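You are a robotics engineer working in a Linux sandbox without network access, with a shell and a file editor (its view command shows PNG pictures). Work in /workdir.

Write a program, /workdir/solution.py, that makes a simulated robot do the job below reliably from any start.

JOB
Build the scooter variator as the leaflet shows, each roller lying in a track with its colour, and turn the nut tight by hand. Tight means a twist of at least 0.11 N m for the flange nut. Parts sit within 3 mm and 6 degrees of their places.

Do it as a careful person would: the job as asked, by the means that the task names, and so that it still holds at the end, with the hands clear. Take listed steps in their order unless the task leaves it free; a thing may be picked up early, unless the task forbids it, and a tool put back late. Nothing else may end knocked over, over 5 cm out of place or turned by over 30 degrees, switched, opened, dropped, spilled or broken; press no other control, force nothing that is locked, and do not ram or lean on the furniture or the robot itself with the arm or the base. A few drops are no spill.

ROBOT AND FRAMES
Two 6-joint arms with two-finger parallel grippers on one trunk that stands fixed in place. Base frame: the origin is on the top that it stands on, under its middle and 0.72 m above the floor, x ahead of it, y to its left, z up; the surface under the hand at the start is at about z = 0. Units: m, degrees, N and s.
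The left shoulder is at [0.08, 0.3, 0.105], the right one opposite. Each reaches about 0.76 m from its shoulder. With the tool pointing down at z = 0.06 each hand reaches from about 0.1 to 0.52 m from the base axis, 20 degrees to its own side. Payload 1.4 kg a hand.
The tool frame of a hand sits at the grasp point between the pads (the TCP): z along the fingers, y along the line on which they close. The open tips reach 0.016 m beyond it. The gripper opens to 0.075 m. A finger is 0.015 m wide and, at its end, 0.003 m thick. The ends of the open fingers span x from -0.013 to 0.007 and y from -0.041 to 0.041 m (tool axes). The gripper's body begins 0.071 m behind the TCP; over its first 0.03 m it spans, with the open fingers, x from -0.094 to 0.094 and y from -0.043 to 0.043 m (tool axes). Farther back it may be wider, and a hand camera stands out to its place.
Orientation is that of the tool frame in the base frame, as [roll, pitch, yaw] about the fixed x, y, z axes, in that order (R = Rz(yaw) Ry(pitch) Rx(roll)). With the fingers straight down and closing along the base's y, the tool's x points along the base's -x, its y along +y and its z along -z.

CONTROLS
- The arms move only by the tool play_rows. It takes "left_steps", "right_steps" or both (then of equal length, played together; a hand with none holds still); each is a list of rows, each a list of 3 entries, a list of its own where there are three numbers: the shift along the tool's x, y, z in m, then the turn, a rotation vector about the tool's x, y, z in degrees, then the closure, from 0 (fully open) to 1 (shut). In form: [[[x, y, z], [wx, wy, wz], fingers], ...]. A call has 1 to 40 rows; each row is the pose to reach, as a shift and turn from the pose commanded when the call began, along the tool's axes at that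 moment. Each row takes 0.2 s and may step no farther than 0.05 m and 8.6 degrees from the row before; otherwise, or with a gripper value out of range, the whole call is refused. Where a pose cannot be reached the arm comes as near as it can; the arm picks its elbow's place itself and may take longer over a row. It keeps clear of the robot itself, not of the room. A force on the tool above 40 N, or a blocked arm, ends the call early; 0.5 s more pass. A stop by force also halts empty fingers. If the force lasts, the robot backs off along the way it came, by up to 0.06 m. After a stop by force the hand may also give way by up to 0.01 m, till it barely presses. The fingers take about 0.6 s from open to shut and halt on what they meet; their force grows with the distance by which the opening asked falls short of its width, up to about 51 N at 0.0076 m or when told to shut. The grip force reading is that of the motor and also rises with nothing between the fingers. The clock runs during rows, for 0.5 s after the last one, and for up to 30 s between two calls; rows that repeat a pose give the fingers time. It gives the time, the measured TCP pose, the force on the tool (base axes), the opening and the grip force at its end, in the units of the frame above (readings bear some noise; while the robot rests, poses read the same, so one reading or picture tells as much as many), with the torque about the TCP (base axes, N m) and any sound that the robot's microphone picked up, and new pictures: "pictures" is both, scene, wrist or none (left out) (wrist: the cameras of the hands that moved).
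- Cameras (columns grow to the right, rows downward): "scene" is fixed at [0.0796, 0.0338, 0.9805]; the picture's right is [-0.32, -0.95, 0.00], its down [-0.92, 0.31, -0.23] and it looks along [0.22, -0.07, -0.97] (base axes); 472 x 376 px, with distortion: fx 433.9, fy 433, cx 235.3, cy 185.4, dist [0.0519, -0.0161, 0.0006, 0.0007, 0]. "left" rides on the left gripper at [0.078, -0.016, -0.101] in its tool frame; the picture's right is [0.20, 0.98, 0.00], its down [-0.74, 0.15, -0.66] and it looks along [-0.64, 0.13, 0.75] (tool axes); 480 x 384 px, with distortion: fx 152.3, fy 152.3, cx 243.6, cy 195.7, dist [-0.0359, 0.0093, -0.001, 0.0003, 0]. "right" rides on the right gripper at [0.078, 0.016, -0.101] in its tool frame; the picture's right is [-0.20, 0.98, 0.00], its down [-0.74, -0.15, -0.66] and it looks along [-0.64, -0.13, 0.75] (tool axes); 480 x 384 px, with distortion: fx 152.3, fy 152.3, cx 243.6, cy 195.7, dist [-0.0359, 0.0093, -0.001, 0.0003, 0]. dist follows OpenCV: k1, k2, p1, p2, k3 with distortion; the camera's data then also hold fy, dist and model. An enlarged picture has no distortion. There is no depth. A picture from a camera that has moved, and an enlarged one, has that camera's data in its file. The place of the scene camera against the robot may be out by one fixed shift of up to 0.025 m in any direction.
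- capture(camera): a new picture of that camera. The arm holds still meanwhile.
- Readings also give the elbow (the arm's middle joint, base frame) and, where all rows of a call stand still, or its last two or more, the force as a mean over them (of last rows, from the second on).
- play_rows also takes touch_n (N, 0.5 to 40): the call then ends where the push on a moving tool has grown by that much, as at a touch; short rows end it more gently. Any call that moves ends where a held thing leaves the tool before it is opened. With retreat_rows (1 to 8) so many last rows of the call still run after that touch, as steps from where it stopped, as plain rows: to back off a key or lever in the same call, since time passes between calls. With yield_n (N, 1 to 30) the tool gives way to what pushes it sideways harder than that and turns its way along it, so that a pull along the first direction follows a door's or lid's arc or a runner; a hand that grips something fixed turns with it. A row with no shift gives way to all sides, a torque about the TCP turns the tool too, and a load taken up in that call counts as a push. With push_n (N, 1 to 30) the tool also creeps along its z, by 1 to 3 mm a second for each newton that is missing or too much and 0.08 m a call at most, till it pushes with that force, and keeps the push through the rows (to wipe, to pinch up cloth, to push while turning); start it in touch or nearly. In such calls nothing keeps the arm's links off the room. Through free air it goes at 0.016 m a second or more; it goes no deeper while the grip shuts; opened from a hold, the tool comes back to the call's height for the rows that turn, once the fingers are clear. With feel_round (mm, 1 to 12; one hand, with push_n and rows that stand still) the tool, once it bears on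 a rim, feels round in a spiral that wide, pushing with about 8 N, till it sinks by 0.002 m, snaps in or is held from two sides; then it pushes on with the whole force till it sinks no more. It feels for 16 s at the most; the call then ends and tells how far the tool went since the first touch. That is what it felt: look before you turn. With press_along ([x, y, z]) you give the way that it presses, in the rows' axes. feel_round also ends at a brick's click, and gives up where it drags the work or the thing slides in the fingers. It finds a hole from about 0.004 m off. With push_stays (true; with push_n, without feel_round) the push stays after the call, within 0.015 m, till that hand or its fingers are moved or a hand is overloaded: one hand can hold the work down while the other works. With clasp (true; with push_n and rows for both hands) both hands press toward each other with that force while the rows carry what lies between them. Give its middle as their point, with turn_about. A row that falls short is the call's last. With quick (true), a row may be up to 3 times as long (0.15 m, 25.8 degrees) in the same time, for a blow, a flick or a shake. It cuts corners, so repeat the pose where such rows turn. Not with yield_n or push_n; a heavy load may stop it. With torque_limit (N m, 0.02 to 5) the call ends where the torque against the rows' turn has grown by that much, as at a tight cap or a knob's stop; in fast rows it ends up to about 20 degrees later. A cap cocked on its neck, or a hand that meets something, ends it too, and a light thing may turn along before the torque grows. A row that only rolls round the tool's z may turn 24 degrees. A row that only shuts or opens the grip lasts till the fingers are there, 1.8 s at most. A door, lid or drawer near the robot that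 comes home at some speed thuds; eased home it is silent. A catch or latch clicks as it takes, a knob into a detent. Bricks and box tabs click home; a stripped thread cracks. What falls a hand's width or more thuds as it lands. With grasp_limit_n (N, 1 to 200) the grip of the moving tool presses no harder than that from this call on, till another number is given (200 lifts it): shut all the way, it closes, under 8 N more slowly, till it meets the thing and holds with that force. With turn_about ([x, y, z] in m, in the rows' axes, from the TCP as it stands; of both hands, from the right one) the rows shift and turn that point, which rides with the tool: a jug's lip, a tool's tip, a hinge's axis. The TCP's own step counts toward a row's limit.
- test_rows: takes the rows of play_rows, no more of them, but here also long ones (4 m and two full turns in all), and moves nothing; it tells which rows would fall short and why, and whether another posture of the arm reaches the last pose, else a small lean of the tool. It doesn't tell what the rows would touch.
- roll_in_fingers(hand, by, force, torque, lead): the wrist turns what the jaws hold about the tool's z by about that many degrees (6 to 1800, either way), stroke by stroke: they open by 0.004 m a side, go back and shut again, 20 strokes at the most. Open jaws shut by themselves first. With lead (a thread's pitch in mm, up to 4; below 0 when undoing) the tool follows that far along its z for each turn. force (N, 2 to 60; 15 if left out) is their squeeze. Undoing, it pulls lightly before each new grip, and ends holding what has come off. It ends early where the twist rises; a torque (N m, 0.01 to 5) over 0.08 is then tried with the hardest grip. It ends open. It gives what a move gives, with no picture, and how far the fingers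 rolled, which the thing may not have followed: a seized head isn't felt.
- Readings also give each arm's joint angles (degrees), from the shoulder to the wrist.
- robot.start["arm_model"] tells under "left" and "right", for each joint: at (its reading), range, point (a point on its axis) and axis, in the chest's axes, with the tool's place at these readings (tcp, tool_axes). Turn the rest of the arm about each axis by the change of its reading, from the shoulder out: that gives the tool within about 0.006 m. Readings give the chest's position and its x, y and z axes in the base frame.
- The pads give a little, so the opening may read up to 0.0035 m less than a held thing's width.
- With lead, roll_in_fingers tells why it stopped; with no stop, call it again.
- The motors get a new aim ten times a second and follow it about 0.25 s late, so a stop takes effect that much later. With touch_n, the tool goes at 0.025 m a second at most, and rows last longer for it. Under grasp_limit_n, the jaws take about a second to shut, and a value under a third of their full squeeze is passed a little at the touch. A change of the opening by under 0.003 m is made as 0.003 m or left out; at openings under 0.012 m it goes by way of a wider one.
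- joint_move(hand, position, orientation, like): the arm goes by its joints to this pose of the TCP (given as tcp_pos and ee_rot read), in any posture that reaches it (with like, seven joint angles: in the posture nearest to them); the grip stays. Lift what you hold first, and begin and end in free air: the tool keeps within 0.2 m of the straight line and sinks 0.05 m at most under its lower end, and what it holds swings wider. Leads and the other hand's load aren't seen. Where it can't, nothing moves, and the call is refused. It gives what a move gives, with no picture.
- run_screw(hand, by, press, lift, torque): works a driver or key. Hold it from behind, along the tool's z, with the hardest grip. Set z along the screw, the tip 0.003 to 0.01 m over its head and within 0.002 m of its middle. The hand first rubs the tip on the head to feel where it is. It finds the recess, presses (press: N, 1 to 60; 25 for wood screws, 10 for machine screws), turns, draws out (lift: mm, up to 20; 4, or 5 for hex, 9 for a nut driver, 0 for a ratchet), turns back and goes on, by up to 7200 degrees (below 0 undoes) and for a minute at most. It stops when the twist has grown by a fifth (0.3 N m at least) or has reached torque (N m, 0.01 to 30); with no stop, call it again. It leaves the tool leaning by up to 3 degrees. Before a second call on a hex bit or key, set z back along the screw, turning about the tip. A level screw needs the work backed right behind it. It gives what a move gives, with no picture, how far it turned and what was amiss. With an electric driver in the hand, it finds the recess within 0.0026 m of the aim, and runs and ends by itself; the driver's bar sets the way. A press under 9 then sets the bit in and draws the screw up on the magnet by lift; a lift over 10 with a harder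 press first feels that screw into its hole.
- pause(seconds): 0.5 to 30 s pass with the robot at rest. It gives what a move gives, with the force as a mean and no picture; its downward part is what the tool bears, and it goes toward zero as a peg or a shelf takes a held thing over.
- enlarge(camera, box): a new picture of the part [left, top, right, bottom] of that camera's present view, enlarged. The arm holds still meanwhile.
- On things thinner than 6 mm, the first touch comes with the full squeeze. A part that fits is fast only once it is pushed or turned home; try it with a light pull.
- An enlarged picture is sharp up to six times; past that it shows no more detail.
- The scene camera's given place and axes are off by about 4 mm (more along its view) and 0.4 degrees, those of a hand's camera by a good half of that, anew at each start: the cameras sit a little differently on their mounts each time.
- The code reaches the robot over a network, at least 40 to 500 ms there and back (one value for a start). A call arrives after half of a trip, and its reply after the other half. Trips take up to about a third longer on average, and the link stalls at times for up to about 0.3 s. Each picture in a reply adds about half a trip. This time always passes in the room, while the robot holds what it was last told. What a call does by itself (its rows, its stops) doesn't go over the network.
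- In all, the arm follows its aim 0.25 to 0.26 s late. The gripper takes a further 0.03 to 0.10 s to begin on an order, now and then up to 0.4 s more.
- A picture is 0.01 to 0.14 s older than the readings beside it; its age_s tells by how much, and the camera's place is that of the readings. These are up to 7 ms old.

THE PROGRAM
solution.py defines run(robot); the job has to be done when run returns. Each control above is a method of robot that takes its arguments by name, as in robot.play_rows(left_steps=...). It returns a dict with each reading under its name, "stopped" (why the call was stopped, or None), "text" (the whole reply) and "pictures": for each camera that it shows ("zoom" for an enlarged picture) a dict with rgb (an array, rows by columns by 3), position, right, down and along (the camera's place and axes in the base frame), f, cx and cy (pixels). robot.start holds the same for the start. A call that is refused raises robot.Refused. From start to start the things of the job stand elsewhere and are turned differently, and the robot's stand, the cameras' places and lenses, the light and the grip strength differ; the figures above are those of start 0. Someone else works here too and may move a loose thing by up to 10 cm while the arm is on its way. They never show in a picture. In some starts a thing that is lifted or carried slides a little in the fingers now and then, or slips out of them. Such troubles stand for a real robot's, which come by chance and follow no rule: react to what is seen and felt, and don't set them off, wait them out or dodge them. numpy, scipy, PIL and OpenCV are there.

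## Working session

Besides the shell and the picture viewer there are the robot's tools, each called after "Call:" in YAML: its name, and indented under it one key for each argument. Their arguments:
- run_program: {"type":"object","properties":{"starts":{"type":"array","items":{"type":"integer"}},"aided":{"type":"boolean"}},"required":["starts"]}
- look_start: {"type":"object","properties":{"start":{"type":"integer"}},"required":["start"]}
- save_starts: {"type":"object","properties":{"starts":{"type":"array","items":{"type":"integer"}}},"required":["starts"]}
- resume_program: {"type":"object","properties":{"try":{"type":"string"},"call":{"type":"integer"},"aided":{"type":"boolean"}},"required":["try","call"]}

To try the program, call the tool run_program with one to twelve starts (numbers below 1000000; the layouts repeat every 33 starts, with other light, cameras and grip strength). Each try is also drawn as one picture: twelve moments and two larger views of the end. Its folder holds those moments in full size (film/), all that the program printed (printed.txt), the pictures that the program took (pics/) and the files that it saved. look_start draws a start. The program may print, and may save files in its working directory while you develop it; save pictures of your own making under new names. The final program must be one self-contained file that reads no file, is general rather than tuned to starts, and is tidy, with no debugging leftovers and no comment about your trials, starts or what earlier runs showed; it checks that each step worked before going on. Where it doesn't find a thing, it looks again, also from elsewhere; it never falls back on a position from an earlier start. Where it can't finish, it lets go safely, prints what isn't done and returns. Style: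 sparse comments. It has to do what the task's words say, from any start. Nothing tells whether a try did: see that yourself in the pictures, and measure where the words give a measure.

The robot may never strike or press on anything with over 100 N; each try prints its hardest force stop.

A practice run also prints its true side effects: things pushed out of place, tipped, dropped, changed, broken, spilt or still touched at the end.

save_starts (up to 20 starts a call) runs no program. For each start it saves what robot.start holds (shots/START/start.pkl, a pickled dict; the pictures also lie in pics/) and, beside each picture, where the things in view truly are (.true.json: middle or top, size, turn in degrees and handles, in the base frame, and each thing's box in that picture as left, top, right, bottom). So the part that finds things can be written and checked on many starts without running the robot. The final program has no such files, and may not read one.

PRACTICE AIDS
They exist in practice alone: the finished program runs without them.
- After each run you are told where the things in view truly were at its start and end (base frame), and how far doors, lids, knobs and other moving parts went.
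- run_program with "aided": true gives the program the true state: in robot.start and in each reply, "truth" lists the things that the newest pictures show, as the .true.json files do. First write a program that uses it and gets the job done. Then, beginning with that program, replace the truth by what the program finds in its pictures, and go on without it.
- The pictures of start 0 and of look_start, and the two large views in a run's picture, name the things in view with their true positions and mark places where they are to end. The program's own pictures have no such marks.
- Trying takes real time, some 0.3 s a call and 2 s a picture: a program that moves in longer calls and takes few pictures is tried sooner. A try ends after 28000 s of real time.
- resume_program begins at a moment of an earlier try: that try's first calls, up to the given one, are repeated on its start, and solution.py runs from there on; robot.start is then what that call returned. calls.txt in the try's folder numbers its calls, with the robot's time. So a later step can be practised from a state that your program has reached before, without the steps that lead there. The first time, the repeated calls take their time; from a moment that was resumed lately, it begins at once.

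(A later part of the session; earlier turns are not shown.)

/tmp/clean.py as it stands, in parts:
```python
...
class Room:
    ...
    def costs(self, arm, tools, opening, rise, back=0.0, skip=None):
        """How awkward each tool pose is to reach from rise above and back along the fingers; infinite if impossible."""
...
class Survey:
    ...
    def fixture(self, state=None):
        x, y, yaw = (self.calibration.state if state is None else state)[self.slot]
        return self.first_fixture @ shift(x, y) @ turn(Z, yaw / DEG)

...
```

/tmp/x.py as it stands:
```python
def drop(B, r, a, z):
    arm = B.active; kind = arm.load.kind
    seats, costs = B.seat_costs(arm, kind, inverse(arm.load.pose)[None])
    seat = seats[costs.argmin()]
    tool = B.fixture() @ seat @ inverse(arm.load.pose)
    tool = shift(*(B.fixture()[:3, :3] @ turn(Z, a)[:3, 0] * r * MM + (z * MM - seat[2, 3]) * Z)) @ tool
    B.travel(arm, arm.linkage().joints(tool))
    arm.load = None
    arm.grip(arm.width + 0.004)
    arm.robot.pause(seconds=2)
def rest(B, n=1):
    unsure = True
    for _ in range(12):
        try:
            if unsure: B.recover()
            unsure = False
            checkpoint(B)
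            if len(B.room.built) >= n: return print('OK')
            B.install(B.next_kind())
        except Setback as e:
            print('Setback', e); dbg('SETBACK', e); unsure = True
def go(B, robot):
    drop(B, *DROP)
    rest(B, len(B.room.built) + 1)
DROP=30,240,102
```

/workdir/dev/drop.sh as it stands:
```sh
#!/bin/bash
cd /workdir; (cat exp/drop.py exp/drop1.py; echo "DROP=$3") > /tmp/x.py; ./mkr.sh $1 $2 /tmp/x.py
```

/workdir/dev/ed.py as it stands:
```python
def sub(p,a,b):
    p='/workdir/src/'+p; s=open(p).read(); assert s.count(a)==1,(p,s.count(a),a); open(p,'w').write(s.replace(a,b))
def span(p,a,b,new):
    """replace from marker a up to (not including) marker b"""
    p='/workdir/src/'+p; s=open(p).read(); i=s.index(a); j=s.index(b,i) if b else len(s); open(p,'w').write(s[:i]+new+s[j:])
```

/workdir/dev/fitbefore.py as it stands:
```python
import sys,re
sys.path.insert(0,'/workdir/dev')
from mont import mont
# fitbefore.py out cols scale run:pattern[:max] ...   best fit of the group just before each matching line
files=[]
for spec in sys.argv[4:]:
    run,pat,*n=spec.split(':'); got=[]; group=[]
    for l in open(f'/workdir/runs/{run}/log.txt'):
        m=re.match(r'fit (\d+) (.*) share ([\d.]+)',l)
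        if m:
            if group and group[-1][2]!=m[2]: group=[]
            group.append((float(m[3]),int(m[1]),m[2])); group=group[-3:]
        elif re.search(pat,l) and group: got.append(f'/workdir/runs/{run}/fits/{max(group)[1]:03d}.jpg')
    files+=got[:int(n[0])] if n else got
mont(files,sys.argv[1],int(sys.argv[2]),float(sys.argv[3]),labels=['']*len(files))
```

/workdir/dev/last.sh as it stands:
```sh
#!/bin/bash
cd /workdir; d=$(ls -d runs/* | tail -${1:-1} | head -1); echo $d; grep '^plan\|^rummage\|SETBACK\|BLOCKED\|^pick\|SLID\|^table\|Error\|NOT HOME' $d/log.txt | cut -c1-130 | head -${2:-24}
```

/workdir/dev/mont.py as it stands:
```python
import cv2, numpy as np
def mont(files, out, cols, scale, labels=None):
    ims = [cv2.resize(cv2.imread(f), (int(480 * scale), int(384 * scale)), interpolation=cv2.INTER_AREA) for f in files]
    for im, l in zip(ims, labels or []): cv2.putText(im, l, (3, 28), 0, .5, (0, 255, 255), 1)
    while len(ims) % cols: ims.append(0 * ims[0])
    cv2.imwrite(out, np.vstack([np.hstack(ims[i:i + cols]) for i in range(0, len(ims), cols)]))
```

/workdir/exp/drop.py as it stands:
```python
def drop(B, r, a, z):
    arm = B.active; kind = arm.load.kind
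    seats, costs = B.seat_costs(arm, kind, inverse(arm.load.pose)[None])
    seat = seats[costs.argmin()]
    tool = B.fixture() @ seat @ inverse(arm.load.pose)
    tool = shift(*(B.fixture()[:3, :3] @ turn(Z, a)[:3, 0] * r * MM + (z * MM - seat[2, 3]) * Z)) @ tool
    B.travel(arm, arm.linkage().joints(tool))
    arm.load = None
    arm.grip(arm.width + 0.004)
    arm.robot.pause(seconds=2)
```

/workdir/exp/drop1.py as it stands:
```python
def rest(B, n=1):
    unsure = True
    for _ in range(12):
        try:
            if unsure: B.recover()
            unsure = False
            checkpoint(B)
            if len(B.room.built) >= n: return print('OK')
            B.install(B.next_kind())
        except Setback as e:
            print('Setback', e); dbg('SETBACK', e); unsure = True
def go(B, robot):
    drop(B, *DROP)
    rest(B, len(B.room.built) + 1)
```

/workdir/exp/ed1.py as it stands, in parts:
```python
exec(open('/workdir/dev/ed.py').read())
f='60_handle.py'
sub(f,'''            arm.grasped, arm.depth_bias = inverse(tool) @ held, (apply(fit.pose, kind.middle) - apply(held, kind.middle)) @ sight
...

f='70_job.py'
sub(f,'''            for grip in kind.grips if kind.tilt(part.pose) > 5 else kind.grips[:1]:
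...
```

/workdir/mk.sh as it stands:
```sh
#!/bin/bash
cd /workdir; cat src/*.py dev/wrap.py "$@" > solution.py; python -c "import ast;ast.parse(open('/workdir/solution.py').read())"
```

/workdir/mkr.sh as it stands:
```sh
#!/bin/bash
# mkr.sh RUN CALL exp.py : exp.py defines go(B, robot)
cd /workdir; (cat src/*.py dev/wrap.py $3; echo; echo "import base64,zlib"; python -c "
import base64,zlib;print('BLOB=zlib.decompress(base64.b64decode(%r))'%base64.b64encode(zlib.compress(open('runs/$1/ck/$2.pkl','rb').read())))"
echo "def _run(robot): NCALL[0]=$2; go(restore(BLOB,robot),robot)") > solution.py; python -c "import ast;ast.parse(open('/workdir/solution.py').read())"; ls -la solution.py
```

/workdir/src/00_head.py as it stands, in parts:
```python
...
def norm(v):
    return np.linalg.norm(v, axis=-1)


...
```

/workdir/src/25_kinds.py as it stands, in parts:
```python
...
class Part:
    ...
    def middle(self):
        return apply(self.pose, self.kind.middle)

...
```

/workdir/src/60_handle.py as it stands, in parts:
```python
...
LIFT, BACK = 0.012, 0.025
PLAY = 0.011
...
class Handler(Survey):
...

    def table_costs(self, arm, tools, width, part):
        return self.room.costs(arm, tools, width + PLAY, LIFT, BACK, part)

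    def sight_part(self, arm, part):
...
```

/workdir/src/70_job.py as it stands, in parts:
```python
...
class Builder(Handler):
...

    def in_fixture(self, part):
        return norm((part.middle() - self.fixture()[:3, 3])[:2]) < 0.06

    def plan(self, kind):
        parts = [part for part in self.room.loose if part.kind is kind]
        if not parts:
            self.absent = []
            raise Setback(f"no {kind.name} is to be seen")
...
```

Call:
resume_program:
  try: "035_start402"
  call: 253

```text
start 402: the program ran to its end; ended at 985 s after 295 calls; force stops 0; side effects: none; picture: runs/052_start402/film.png
truly, at the start (base frame, m): long steel sleeve middle [0.24, 0.126, 0.019], turned 51.0 degrees; red roller middle [0.188, 0.3, 0.019], turned -175.0 degrees; red roller middle [0.193, 0.246, 0.019], turned -175.0 degrees; red roller middle [0.198, 0.191, 0.019], turned -175.0 degrees; green roller middle [0.406, 0.259, 0.019], turned -173.0 degrees; green roller middle [0.413, 0.205, 0.019], turned -173.0 degrees; green roller middle [0.42, 0.15, 0.019], turned -173.0 degrees; notched ramp plate middle [0.352, -0.374, 0.006], turned 65.0 degrees; white slide piece middle [0.412, 0.032, 0.009], turned -88.0 degrees; white slide piece middle [0.298, -0.264, 0.009], turned 32.0 degrees; white slide piece middle [0.169, -0.104, 0.009], turned -40.0 degrees; short black spacer middle [0.185, 0.009, 0.004], turned 150.0 degrees; flange nut middle [0.222, -0.255, 0.006], turned -44.0 degrees; grooved roller strip middle [0.413, 0.205, 0.006], turned -83.0 degrees; grooved roller strip middle [0.193, 0.246, 0.006], turned -85.0 degrees; leaflet middle [0.576, 0.025, 0.133], turned -87.0 degrees
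truly, at the end (base frame, m): long steel sleeve middle [0.295, 0.0, 0.043], turned 170.0 degrees; red roller middle [0.295, -0.024, 0.053], turned -90.0 degrees; red roller middle [0.275, 0.012, 0.053], turned 150.0 degrees; red roller middle [0.316, 0.012, 0.053], turned 30.0 degrees; green roller middle [0.262, 0.019, 0.059], turned 75.0 degrees; green roller middle [0.274, -0.012, 0.053], turned -150.0 degrees; green roller middle [0.42, 0.15, 0.019], turned -172.0 degrees; notched ramp plate middle [0.352, -0.374, 0.006], turned 65.0 degrees; white slide piece middle [0.298, -0.264, 0.009], turned 32.0 degrees; white slide piece middle [0.169, -0.104, 0.009], turned -40.0 degrees; short black spacer middle [0.185, 0.009, 0.004], turned 150.0 degrees; flange nut middle [0.222, -0.255, 0.006], turned -44.0 degrees; grooved roller strip middle [0.413, 0.205, 0.006], turned -82.0 degrees; grooved roller strip middle [0.193, 0.246, 0.006], turned -85.0 degrees; leaflet middle [0.576, 0.025, 0.133], turned -87.0 degrees
Setback the fingers missed the green roller
Setback the fingers missed the green roller
Setback the green roller is out of reach
OK
```

```bash
cd /workdir && dev/last.sh; dev/drop.sh 035_start402 649 30,240,102
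```

```text
runs/052_start402
rummage 0.57 540 [248.64   9.9   60.9 ] 0.4195365467641139
plan green roller 5.8 right lean 0.0 tilt 0.0 RELAY [ 0.17 -0.05] 0.0 0.0
table green roller 0.75/60
table green roller 0.78/68
pick green roller right short -0.2 [-0.28 -0.25  0.17 -0.32 -0.05 -0.02]
SETBACK the fingers missed the green roller
rummage 0.59 556 [247.79  10.05  60.8 ] 5.506334311129327
plan green roller 7.5 right lean 5.0 tilt 6.0 RELAY [ 0.17 -0.05] 0.0 10.0
table green roller 0.79/73
table green roller 0.83/82
pick green roller right short 0.0 [ 0.02  0.19 -0.04  0.17  0.04 -0.  ]
SETBACK the fingers missed the green roller
rummage 0.48 444 [257.06  17.81  58.28] 15.930281694889576
plan green roller 6.8 right lean 16.0 tilt 16.0 RELAY [ 0.17 -0.05] 0.0 0.0
table green roller 0.67/34 0.63/22
SETBACK the green roller is out of reach
rummage 0.36 295 [256.77  17.31  57.66] 6.66807171547795
plan green roller 2.7 left lean 10.0 tilt 0.0
table green roller 0.81/66 0.81/55
table green roller 0.73/46 0.62/25
pick green roller left short 0.2 [ 0.05  0.38 -0.2   0.05 -0.3  -0.34]
-rw-r--r-- 1 agent agent 137071 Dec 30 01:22 solution.py
```

Call:
resume_program:
  try: "035_start402"
  call: 649

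```text
start 402: the program ran to its end; ended at 1011 s after 78 calls; force stops 0; side effects: none; picture: runs/053_start402/film.png
truly, at the start (base frame, m): long steel sleeve middle [0.24, 0.126, 0.019], turned 51.0 degrees; red roller middle [0.188, 0.3, 0.019], turned -175.0 degrees; red roller middle [0.193, 0.246, 0.019], turned -175.0 degrees; red roller middle [0.198, 0.191, 0.019], turned -175.0 degrees; green roller middle [0.406, 0.259, 0.019], turned -173.0 degrees; green roller middle [0.413, 0.205, 0.019], turned -173.0 degrees; green roller middle [0.42, 0.15, 0.019], turned -173.0 degrees; notched ramp plate middle [0.352, -0.374, 0.006], turned 65.0 degrees; white slide piece middle [0.412, 0.032, 0.009], turned -88.0 degrees; white slide piece middle [0.298, -0.264, 0.009], turned 32.0 degrees; white slide piece middle [0.169, -0.104, 0.009], turned -40.0 degrees; short black spacer middle [0.185, 0.009, 0.004], turned 150.0 degrees; flange nut middle [0.222, -0.255, 0.006], turned -44.0 degrees; grooved roller strip middle [0.413, 0.205, 0.006], turned -83.0 degrees; grooved roller strip middle [0.193, 0.246, 0.006], turned -85.0 degrees; leaflet middle [0.576, 0.025, 0.133], turned -87.0 degrees
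truly, at the end (base frame, m): notched ramp plate middle [0.295, 0.0, 0.068], turned 31.0 degrees; white slide piece middle [0.316, 0.036, 0.067], turned 61.0 degrees; white slide piece middle [0.316, -0.036, 0.067], turned -60.0 degrees; white slide piece middle [0.253, 0.0, 0.067], turned -180.0 degrees; short black spacer middle [0.295, 0.0, 0.078], turned 150.0 degrees; flange nut middle [0.295, 0.0, 0.095], turned -87.0 degrees; grooved roller strip middle [0.412, 0.205, 0.006], turned -82.0 degrees; leaflet middle [0.576, 0.025, 0.133], turned -87.0 degrees; grooved roller strip middle [0.193, 0.246, 0.006], turned -85.0 degrees
OK
```

```bash
cd /workdir && dev/last.sh
```

```text
runs/053_start402
rummage 0.76 748 [276.29 -28.15  70.95] 0.3627113013172682
plan nut 1.9 left lean 0.0 tilt 0.0
table nut 0.90/91
table nut 0.91/93
pick nut left short -0.1 [ 0.08  0.32  0.13  0.05 -0.03 -0.15]
```

```bash
cd /workdir && grep -v '^fit\|^ident\|^seated' runs/052_start402/log.txt | cut -c1-150 | head -24; python dev/fitbefore.py view/z.png 3 .9 "052_start402:^pick green:2" "052_start402:^rummage:4" | tail -3
```

```text
rummage 0.57 540 [248.64   9.9   60.9 ] 0.4195365467641139
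CHECK calls 300 built 4 cpu 21
plan green roller 5.8 right lean 0.0 tilt 0.0 RELAY [ 0.17 -0.05] 0.0 0.0
table green roller 0.75/60
   moved [-0.03 -0.28  0.   -0.   -0.   -0.34] contrast 1.00 tilt 0.0 [248.91   9.83  60.9 ]
table green roller 0.78/68
   moved [ 0.01 -1.41  0.01 -0.   -0.   -0.35] contrast 1.00 tilt 0.0 [250.31   9.63  60.9 ]
pick green roller right short -0.2 [-0.28 -0.25  0.17 -0.32 -0.05 -0.02]
opening 0.0219
SETBACK the fingers missed the green roller
rummage 0.59 556 [247.79  10.05  60.8 ] 5.506334311129327
CHECK calls 361 built 4 cpu 57
plan green roller 7.5 right lean 5.0 tilt 6.0 RELAY [ 0.17 -0.05] 0.0 10.0
table green roller 0.79/73
   moved [ 0.25 -0.03 -0.   -0.    0.   -0.  ] contrast 1.00 tilt 6.0 [247.85  10.29  60.8 ]
table green roller 0.83/82
   moved [-0.12 -0.12 -0.01 -0.    0.   -0.05] contrast 1.00 tilt 6.0 [247.95  10.15  60.8 ]
pick green roller right short 0.0 [ 0.02  0.19 -0.04  0.17  0.04 -0.  ]
opening 0.0228
SETBACK the fingers missed the green roller
rummage 0.48 444 [257.06  17.81  58.28] 15.930281694889576
CHECK calls 422 built 4 cpu 89
plan green roller 6.8 right lean 16.0 tilt 16.0 RELAY [ 0.17 -0.05] 0.0 0.0
table green roller 0.67/34 0.63/22
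```

View /workdir/view/z.png

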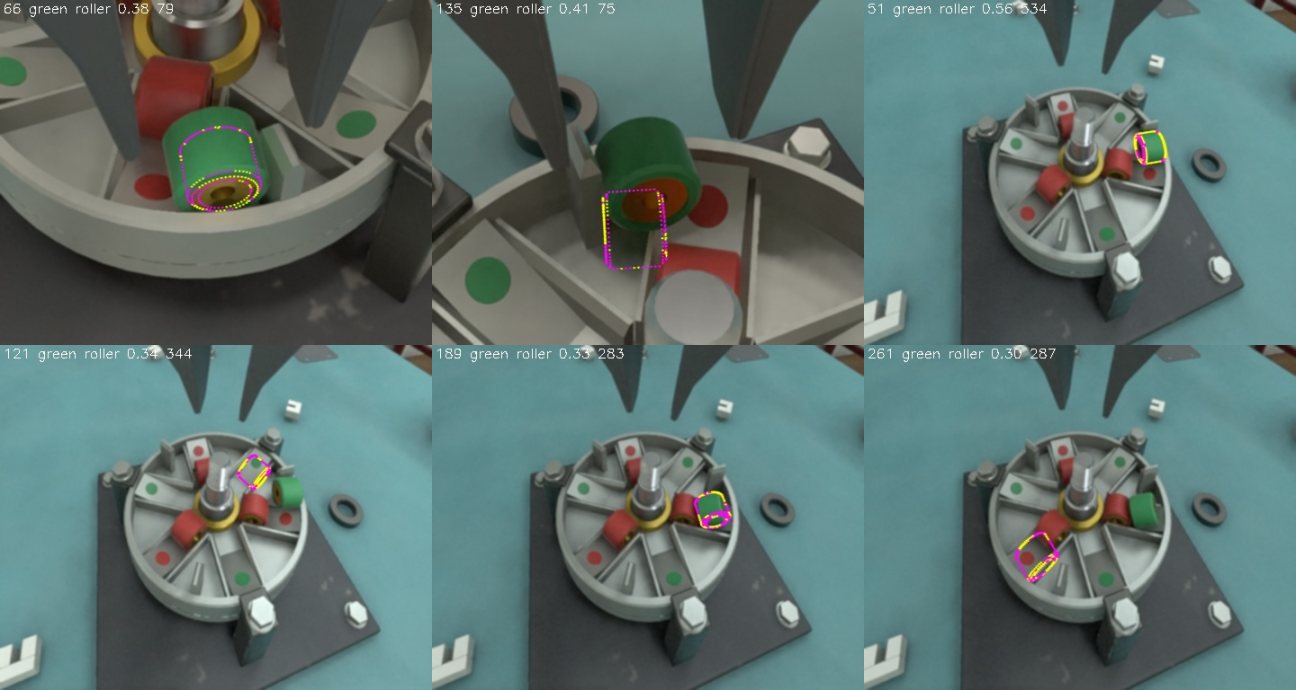

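```bash
cd /workdir && python - <<'E'
exec(open('dev/ed.py').read())
sub('70_job.py','''    def in_fixture(self, part):
        return norm((part.middle() - self.fixture()[:3, 3])[:2]) < 0.06

''','')
sub('60_handle.py','''    def table_costs(self, arm, tools, width, part):
        return self.room.costs(arm, tools, width + PLAY, LIFT, BACK, part)
''','''    def in_fixture(self, part):
        return norm((part.middle() - self.fixture()[:3, 3])[:2]) < 0.06

    def table_costs(self, arm, tools, width, part):
        openings = [width + PLAY] + [width] * int(self.in_fixture(part))
        return np.max([self.room.costs(arm, tools, opening, LIFT, BACK, part) for opening in openings], 0)
''')
E
dev/drop.sh 035_start402 253 38,110,85
```

```text
-rw-r--r-- 1 agent agent 137611 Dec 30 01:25 solution.py
```

Call:
resume_program:
  try: "035_start402"
  call: 253

```text
start 402: the program ran to its end; ended at 561 s after 113 calls; force stops 0; side effects: none; picture: runs/054_start402/film.png
truly, at the start (base frame, m): long steel sleeve middle [0.24, 0.126, 0.019], turned 51.0 degrees; red roller middle [0.188, 0.3, 0.019], turned -175.0 degrees; red roller middle [0.193, 0.246, 0.019], turned -175.0 degrees; red roller middle [0.198, 0.191, 0.019], turned -175.0 degrees; green roller middle [0.406, 0.259, 0.019], turned -173.0 degrees; green roller middle [0.413, 0.205, 0.019], turned -173.0 degrees; green roller middle [0.42, 0.15, 0.019], turned -173.0 degrees; notched ramp plate middle [0.352, -0.374, 0.006], turned 65.0 degrees; white slide piece middle [0.412, 0.032, 0.009], turned -88.0 degrees; white slide piece middle [0.298, -0.264, 0.009], turned 32.0 degrees; white slide piece middle [0.169, -0.104, 0.009], turned -40.0 degrees; short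 black spacer middle [0.185, 0.009, 0.004], turned 150.0 degrees; flange nut middle [0.222, -0.255, 0.006], turned -44.0 degrees; grooved roller strip middle [0.413, 0.205, 0.006], turned -83.0 degrees; grooved roller strip middle [0.193, 0.246, 0.006], turned -85.0 degrees; leaflet middle [0.576, 0.025, 0.133], turned -87.0 degrees
truly, at the end (base frame, m): long steel sleeve middle [0.295, 0.0, 0.043], turned 170.0 degrees; red roller middle [0.295, -0.024, 0.053], turned -91.0 degrees; red roller middle [0.274, 0.012, 0.053], turned 147.0 degrees; red roller middle [0.316, 0.012, 0.053], turned 31.0 degrees; green roller middle [0.316, -0.012, 0.053], turned -30.0 degrees; green roller middle [0.413, 0.205, 0.019], turned -172.0 degrees; green roller middle [0.42, 0.15, 0.019], turned -172.0 degrees; notched ramp plate middle [0.352, -0.374, 0.006], turned 65.0 degrees; white slide piece middle [0.412, 0.032, 0.009], turned -88.0 degrees; white slide piece middle [0.169, -0.104, 0.009], turned -40.0 degrees; short black spacer middle [0.185, 0.009, 0.004], turned 150.0 degrees; flange nut middle [0.222, -0.255, 0.006], turned -44.0 degrees; grooved roller strip middle [0.413, 0.205, 0.006], turned -82.0 degrees; leaflet middle [0.576, 0.025, 0.133], turned -87.0 degrees; grooved roller strip middle [0.193, 0.246, 0.006], turned -85.0 degrees
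OK
```

```bash
cd /workdir && dev/last.sh; dev/drop.sh 035_start410 106 60,150,95
```

```text
runs/054_start402
rummage 0.54 475 [258.08  17.35  57.71] 15.744827417738106
plan green roller 7.8 left lean 24.0 tilt 16.0 RELAY [ 0.17 -0.05] 0.0 40.0
table green roller 0.59/28 0.79/47
table green roller 0.86/81
pick green roller left short -0.3 [ 0.51 -0.14  0.24 -0.09 -0.23  0.08]
plan green roller 2.0 right lean 0.0 tilt 0.0
table green roller 0.82/64 0.82/54
table green roller 0.82/64 0.82/54
pick green roller right short 0.1 [-0.26 -0.09 -0.13 -0.29  0.05  0.11]
-rw-r--r-- 1 agent agent 138695 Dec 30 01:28 solution.py
```

Call:
resume_program:
  try: "035_start410"
  call: 106

```text
start 410: the program ran to its end; ended at 1694 s after 938 calls; force stops 0; side effects: none; picture: runs/055_start410/film.png
truly, at the start (base frame, m): long steel sleeve middle [0.172, -0.179, 0.019], turned -80.0 degrees; red roller middle [0.188, 0.482, 0.019], turned 179.0 degrees; red roller middle [0.187, 0.427, 0.019], turned 179.0 degrees; red roller middle [0.186, 0.372, 0.019], turned 179.0 degrees; green roller middle [0.428, 0.497, 0.019], turned 169.0 degrees; green roller middle [0.417, 0.443, 0.019], turned 169.0 degrees; green roller middle [0.406, 0.389, 0.019], turned 169.0 degrees; notched ramp plate middle [0.393, -0.138, 0.006], turned 107.0 degrees; white slide piece middle [0.36, 0.318, 0.009], turned 67.0 degrees; white slide piece middle [0.187, 0.097, 0.009], turned 152.0 degrees; white slide piece middle [0.377, 0.081, 0.009], turned -180.0 degrees; short black spacer middle [0.498, 0.2, 0.004], turned -96.0 degrees; flange nut middle [0.366, 0.027, 0.006], turned -169.0 degrees; grooved roller strip middle [0.187, 0.427, 0.006], turned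 -91.0 degrees; grooved roller strip middle [0.417, 0.443, 0.006], turned -101.0 degrees
truly, at the end (base frame, m): long steel sleeve middle [0.114, 0.309, 0.01], turned -85.0 degrees; red roller middle [0.188, 0.482, 0.019], turned 179.0 degrees; red roller middle [0.187, 0.427, 0.019], turned 179.0 degrees; red roller middle [0.186, 0.372, 0.019], turned 179.0 degrees; green roller middle [0.428, 0.497, 0.019], turned 169.0 degrees; green roller middle [0.417, 0.443, 0.019], turned 169.0 degrees; green roller middle [0.406, 0.389, 0.019], turned 169.0 degrees; notched ramp plate middle [0.393, -0.138, 0.006], turned 107.0 degrees; white slide piece middle [0.36, 0.318, 0.009], turned 67.0 degrees; white slide piece middle [0.187, 0.097, 0.009], turned 152.0 degrees; white slide piece middle [0.377, 0.081, 0.009], turned -180.0 degrees; short black spacer middle [0.498, 0.2, 0.004], turned -96.0 degrees; flange nut middle [0.366, 0.027, 0.006], turned -169.0 degrees; grooved roller strip middle [0.187, 0.427, 0.006], turned -91.0 degrees; grooved roller strip middle [0.417, 0.443, 0.006], turned -101.0 degrees; leaflet middle [0.629, 0.209, 0.133], turned -90.0 degrees
Setback the sleeve is out of reach
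Setback no sleeve is to be seen
Setback the sleeve is out of reach
Setback no sleeve is to be seen
Setback the sleeve is out of reach
Setback no sleeve is to be seen
Setback the sleeve is out of reach
Setback no sleeve is to be seen
Setback the sleeve is out of reach
Setback no sleeve is to be seen
Setback the sleeve is out of reach
Setback no sleeve is to be seen
```

```bash
cd /workdir && dev/last.sh; dev/drop.sh 035_start400 156 78,40,70
```

```text
runs/055_start410
rummage 0.35 341 [256.35 186.69  60.89] 87.87164026528748
SETBACK the sleeve is out of reach
rummage 0.34 325 [264.82 229.25  62.65] 82.10287273015544
SETBACK no sleeve is to be seen
rummage 0.34 323 [264.64 229.17  62.8 ] 85.00767671101292
SETBACK the sleeve is out of reach
rummage 0.34 326 [264.67 228.97  62.96] 84.77309063698735
SETBACK no sleeve is to be seen
rummage 0.36 353 [281.54 200.54  70.08] 1.9804385727908682
SETBACK the sleeve is out of reach
rummage 0.34 299 [307.29 185.82  61.49] 89.2560260453952
SETBACK no sleeve is to be seen
rummage 0.34 330 [256.68 186.15  60.76] 89.40902355950475
SETBACK the sleeve is out of reach
rummage 0.34 328 [264.87 228.68  62.88] 85.21086649358489
SETBACK no sleeve is to be seen
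rummage 0.34 334 [256.6  186.05  60.88] 87.80616243084275
SETBACK the sleeve is out of reach
rummage 0.35 348 [256.84 185.99  60.65] 87.55380496147329
SETBACK no sleeve is to be seen
rummage 0.32 312 [281.46 200.53  70.21] 2.0207404546255296
SETBACK the sleeve is out of reach
rummage 0.35 344 [256.69 185.91  60.59] 86.03409700364818
SETBACK no sleeve is to be seen
-rw-r--r-- 1 agent agent 136970 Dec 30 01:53 solution.py
```

Call:
resume_program:
  try: "035_start400"
  call: 156

```text
start 400: the program ran to its end; ended at 504 s after 220 calls; force stops 0; side effects: none; picture: runs/056_start400/film.png
truly, at the start (base frame, m): long steel sleeve middle [0.093, 0.168, 0.019], turned -42.0 degrees; red roller middle [0.298, 0.309, 0.019], turned -177.0 degrees; red roller middle [0.301, 0.254, 0.019], turned -177.0 degrees; red roller middle [0.304, 0.199, 0.019], turned -177.0 degrees; green roller middle [0.389, 0.202, 0.019], turned -159.0 degrees; green roller middle [0.409, 0.151, 0.019], turned -159.0 degrees; green roller middle [0.429, 0.099, 0.019], turned -159.0 degrees; notched ramp plate middle [0.422, -0.292, 0.006], turned -43.0 degrees; white slide piece middle [0.342, -0.092, 0.009], turned -25.0 degrees; white slide piece middle [0.382, -0.068, 0.009], turned -24.0 degrees; white slide piece middle [0.2, 0.146, 0.009], turned -84.0 degrees; short black spacer middle [0.15, -0.114, 0.004], turned -132.0 degrees; flange nut middle [0.231, -0.328, 0.006], turned 34.0 degrees; grooved roller strip middle [0.301, 0.254, 0.006], turned -87.0 degrees; grooved roller strip middle [0.409, 0.15, 0.006], turned -69.0 degrees; leaflet middle [0.614, 0.068, 0.133], turned -92.0 degrees
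truly, at the end (base frame, m): long steel sleeve middle [0.295, 0.05, 0.043], turned -136.0 degrees; red roller middle [0.298, 0.309, 0.019], turned -177.0 degrees; red roller middle [0.301, 0.254, 0.019], turned -177.0 degrees; red roller middle [0.304, 0.199, 0.019], turned 3.0 degrees; green roller middle [0.389, 0.202, 0.019], turned -159.0 degrees; green roller middle [0.409, 0.151, 0.019], turned -159.0 degrees; green roller middle [0.429, 0.099, 0.019], turned -159.0 degrees; notched ramp plate middle [0.422, -0.292, 0.006], turned -43.0 degrees; white slide piece middle [0.342, -0.092, 0.009], turned -25.0 degrees; white slide piece middle [0.2, 0.146, 0.009], turned -84.0 degrees; short black spacer middle [0.15, -0.114, 0.004], turned -132.0 degrees; flange nut middle [0.231, -0.328, 0.006], turned 34.0 degrees; grooved roller strip middle [0.409, 0.15, 0.006], turned -69.0 degrees; grooved roller strip middle [0.301, 0.254, 0.006], turned -87.0 degrees; leaflet middle [0.614, 0.068, 0.133], turned -92.0 degrees
OK
```

```bash
cd /workdir && dev/last.sh
```

```text
runs/056_start400
rummage 0.35 273 [285.27  85.1   62.22] 79.32899657519208
plan sleeve 10.1 left lean 50.0 tilt 90.0 RELAY [0.41 0.31] 0.0 40.0
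table sleeve 0.81/80 0.81/68
plan sleeve 15.3 right lean 25.0 tilt 90.0 RELAY [0.2  0.21] 30.0 40.0
table sleeve 0.80/51 0.80/44
plan sleeve 11.1 left lean 40.0 tilt 90.0 RELAY [0.38 0.28] 10.0 40.0
table sleeve 0.91/100 0.91/85
plan sleeve 15.6 right lean 25.0 tilt 90.0 RELAY [0.2  0.24] 30.0 40.0
table sleeve 0.79/65 0.79/55
plan sleeve 11.5 left lean 30.0 tilt 90.0 RELAY [0.38 0.29] 20.0 40.0
table sleeve 0.89/96 0.89/82
table sleeve 0.93/103 0.93/87
pick sleeve left short 0.2 [ 0.25 -0.16 -0.34  0.12 -0.02  0.16]
plan sleeve 1.8 left lean 0.0 tilt 0.0
table sleeve 0.86/89 0.86/75
table sleeve 0.82/80 0.82/68
pick sleeve left short -0.2 [ 0.36 -0.43  0.23  0.12 -0.15  0.07]
```

```bash
cd /workdir && python dev/clean.py && ./mk.sh && cp -r src old/src_057 && python -c "print([(n, n%33) for n in range(528,540)])"
```

```text
unused globals set()
unused attributes set()
1997 lines
[(528, 0), (529, 1), (530, 2), (531, 3), (532, 4), (533, 5), (534, 6), (535, 7), (536, 8), (537, 9), (538, 10), (539, 11)]
```

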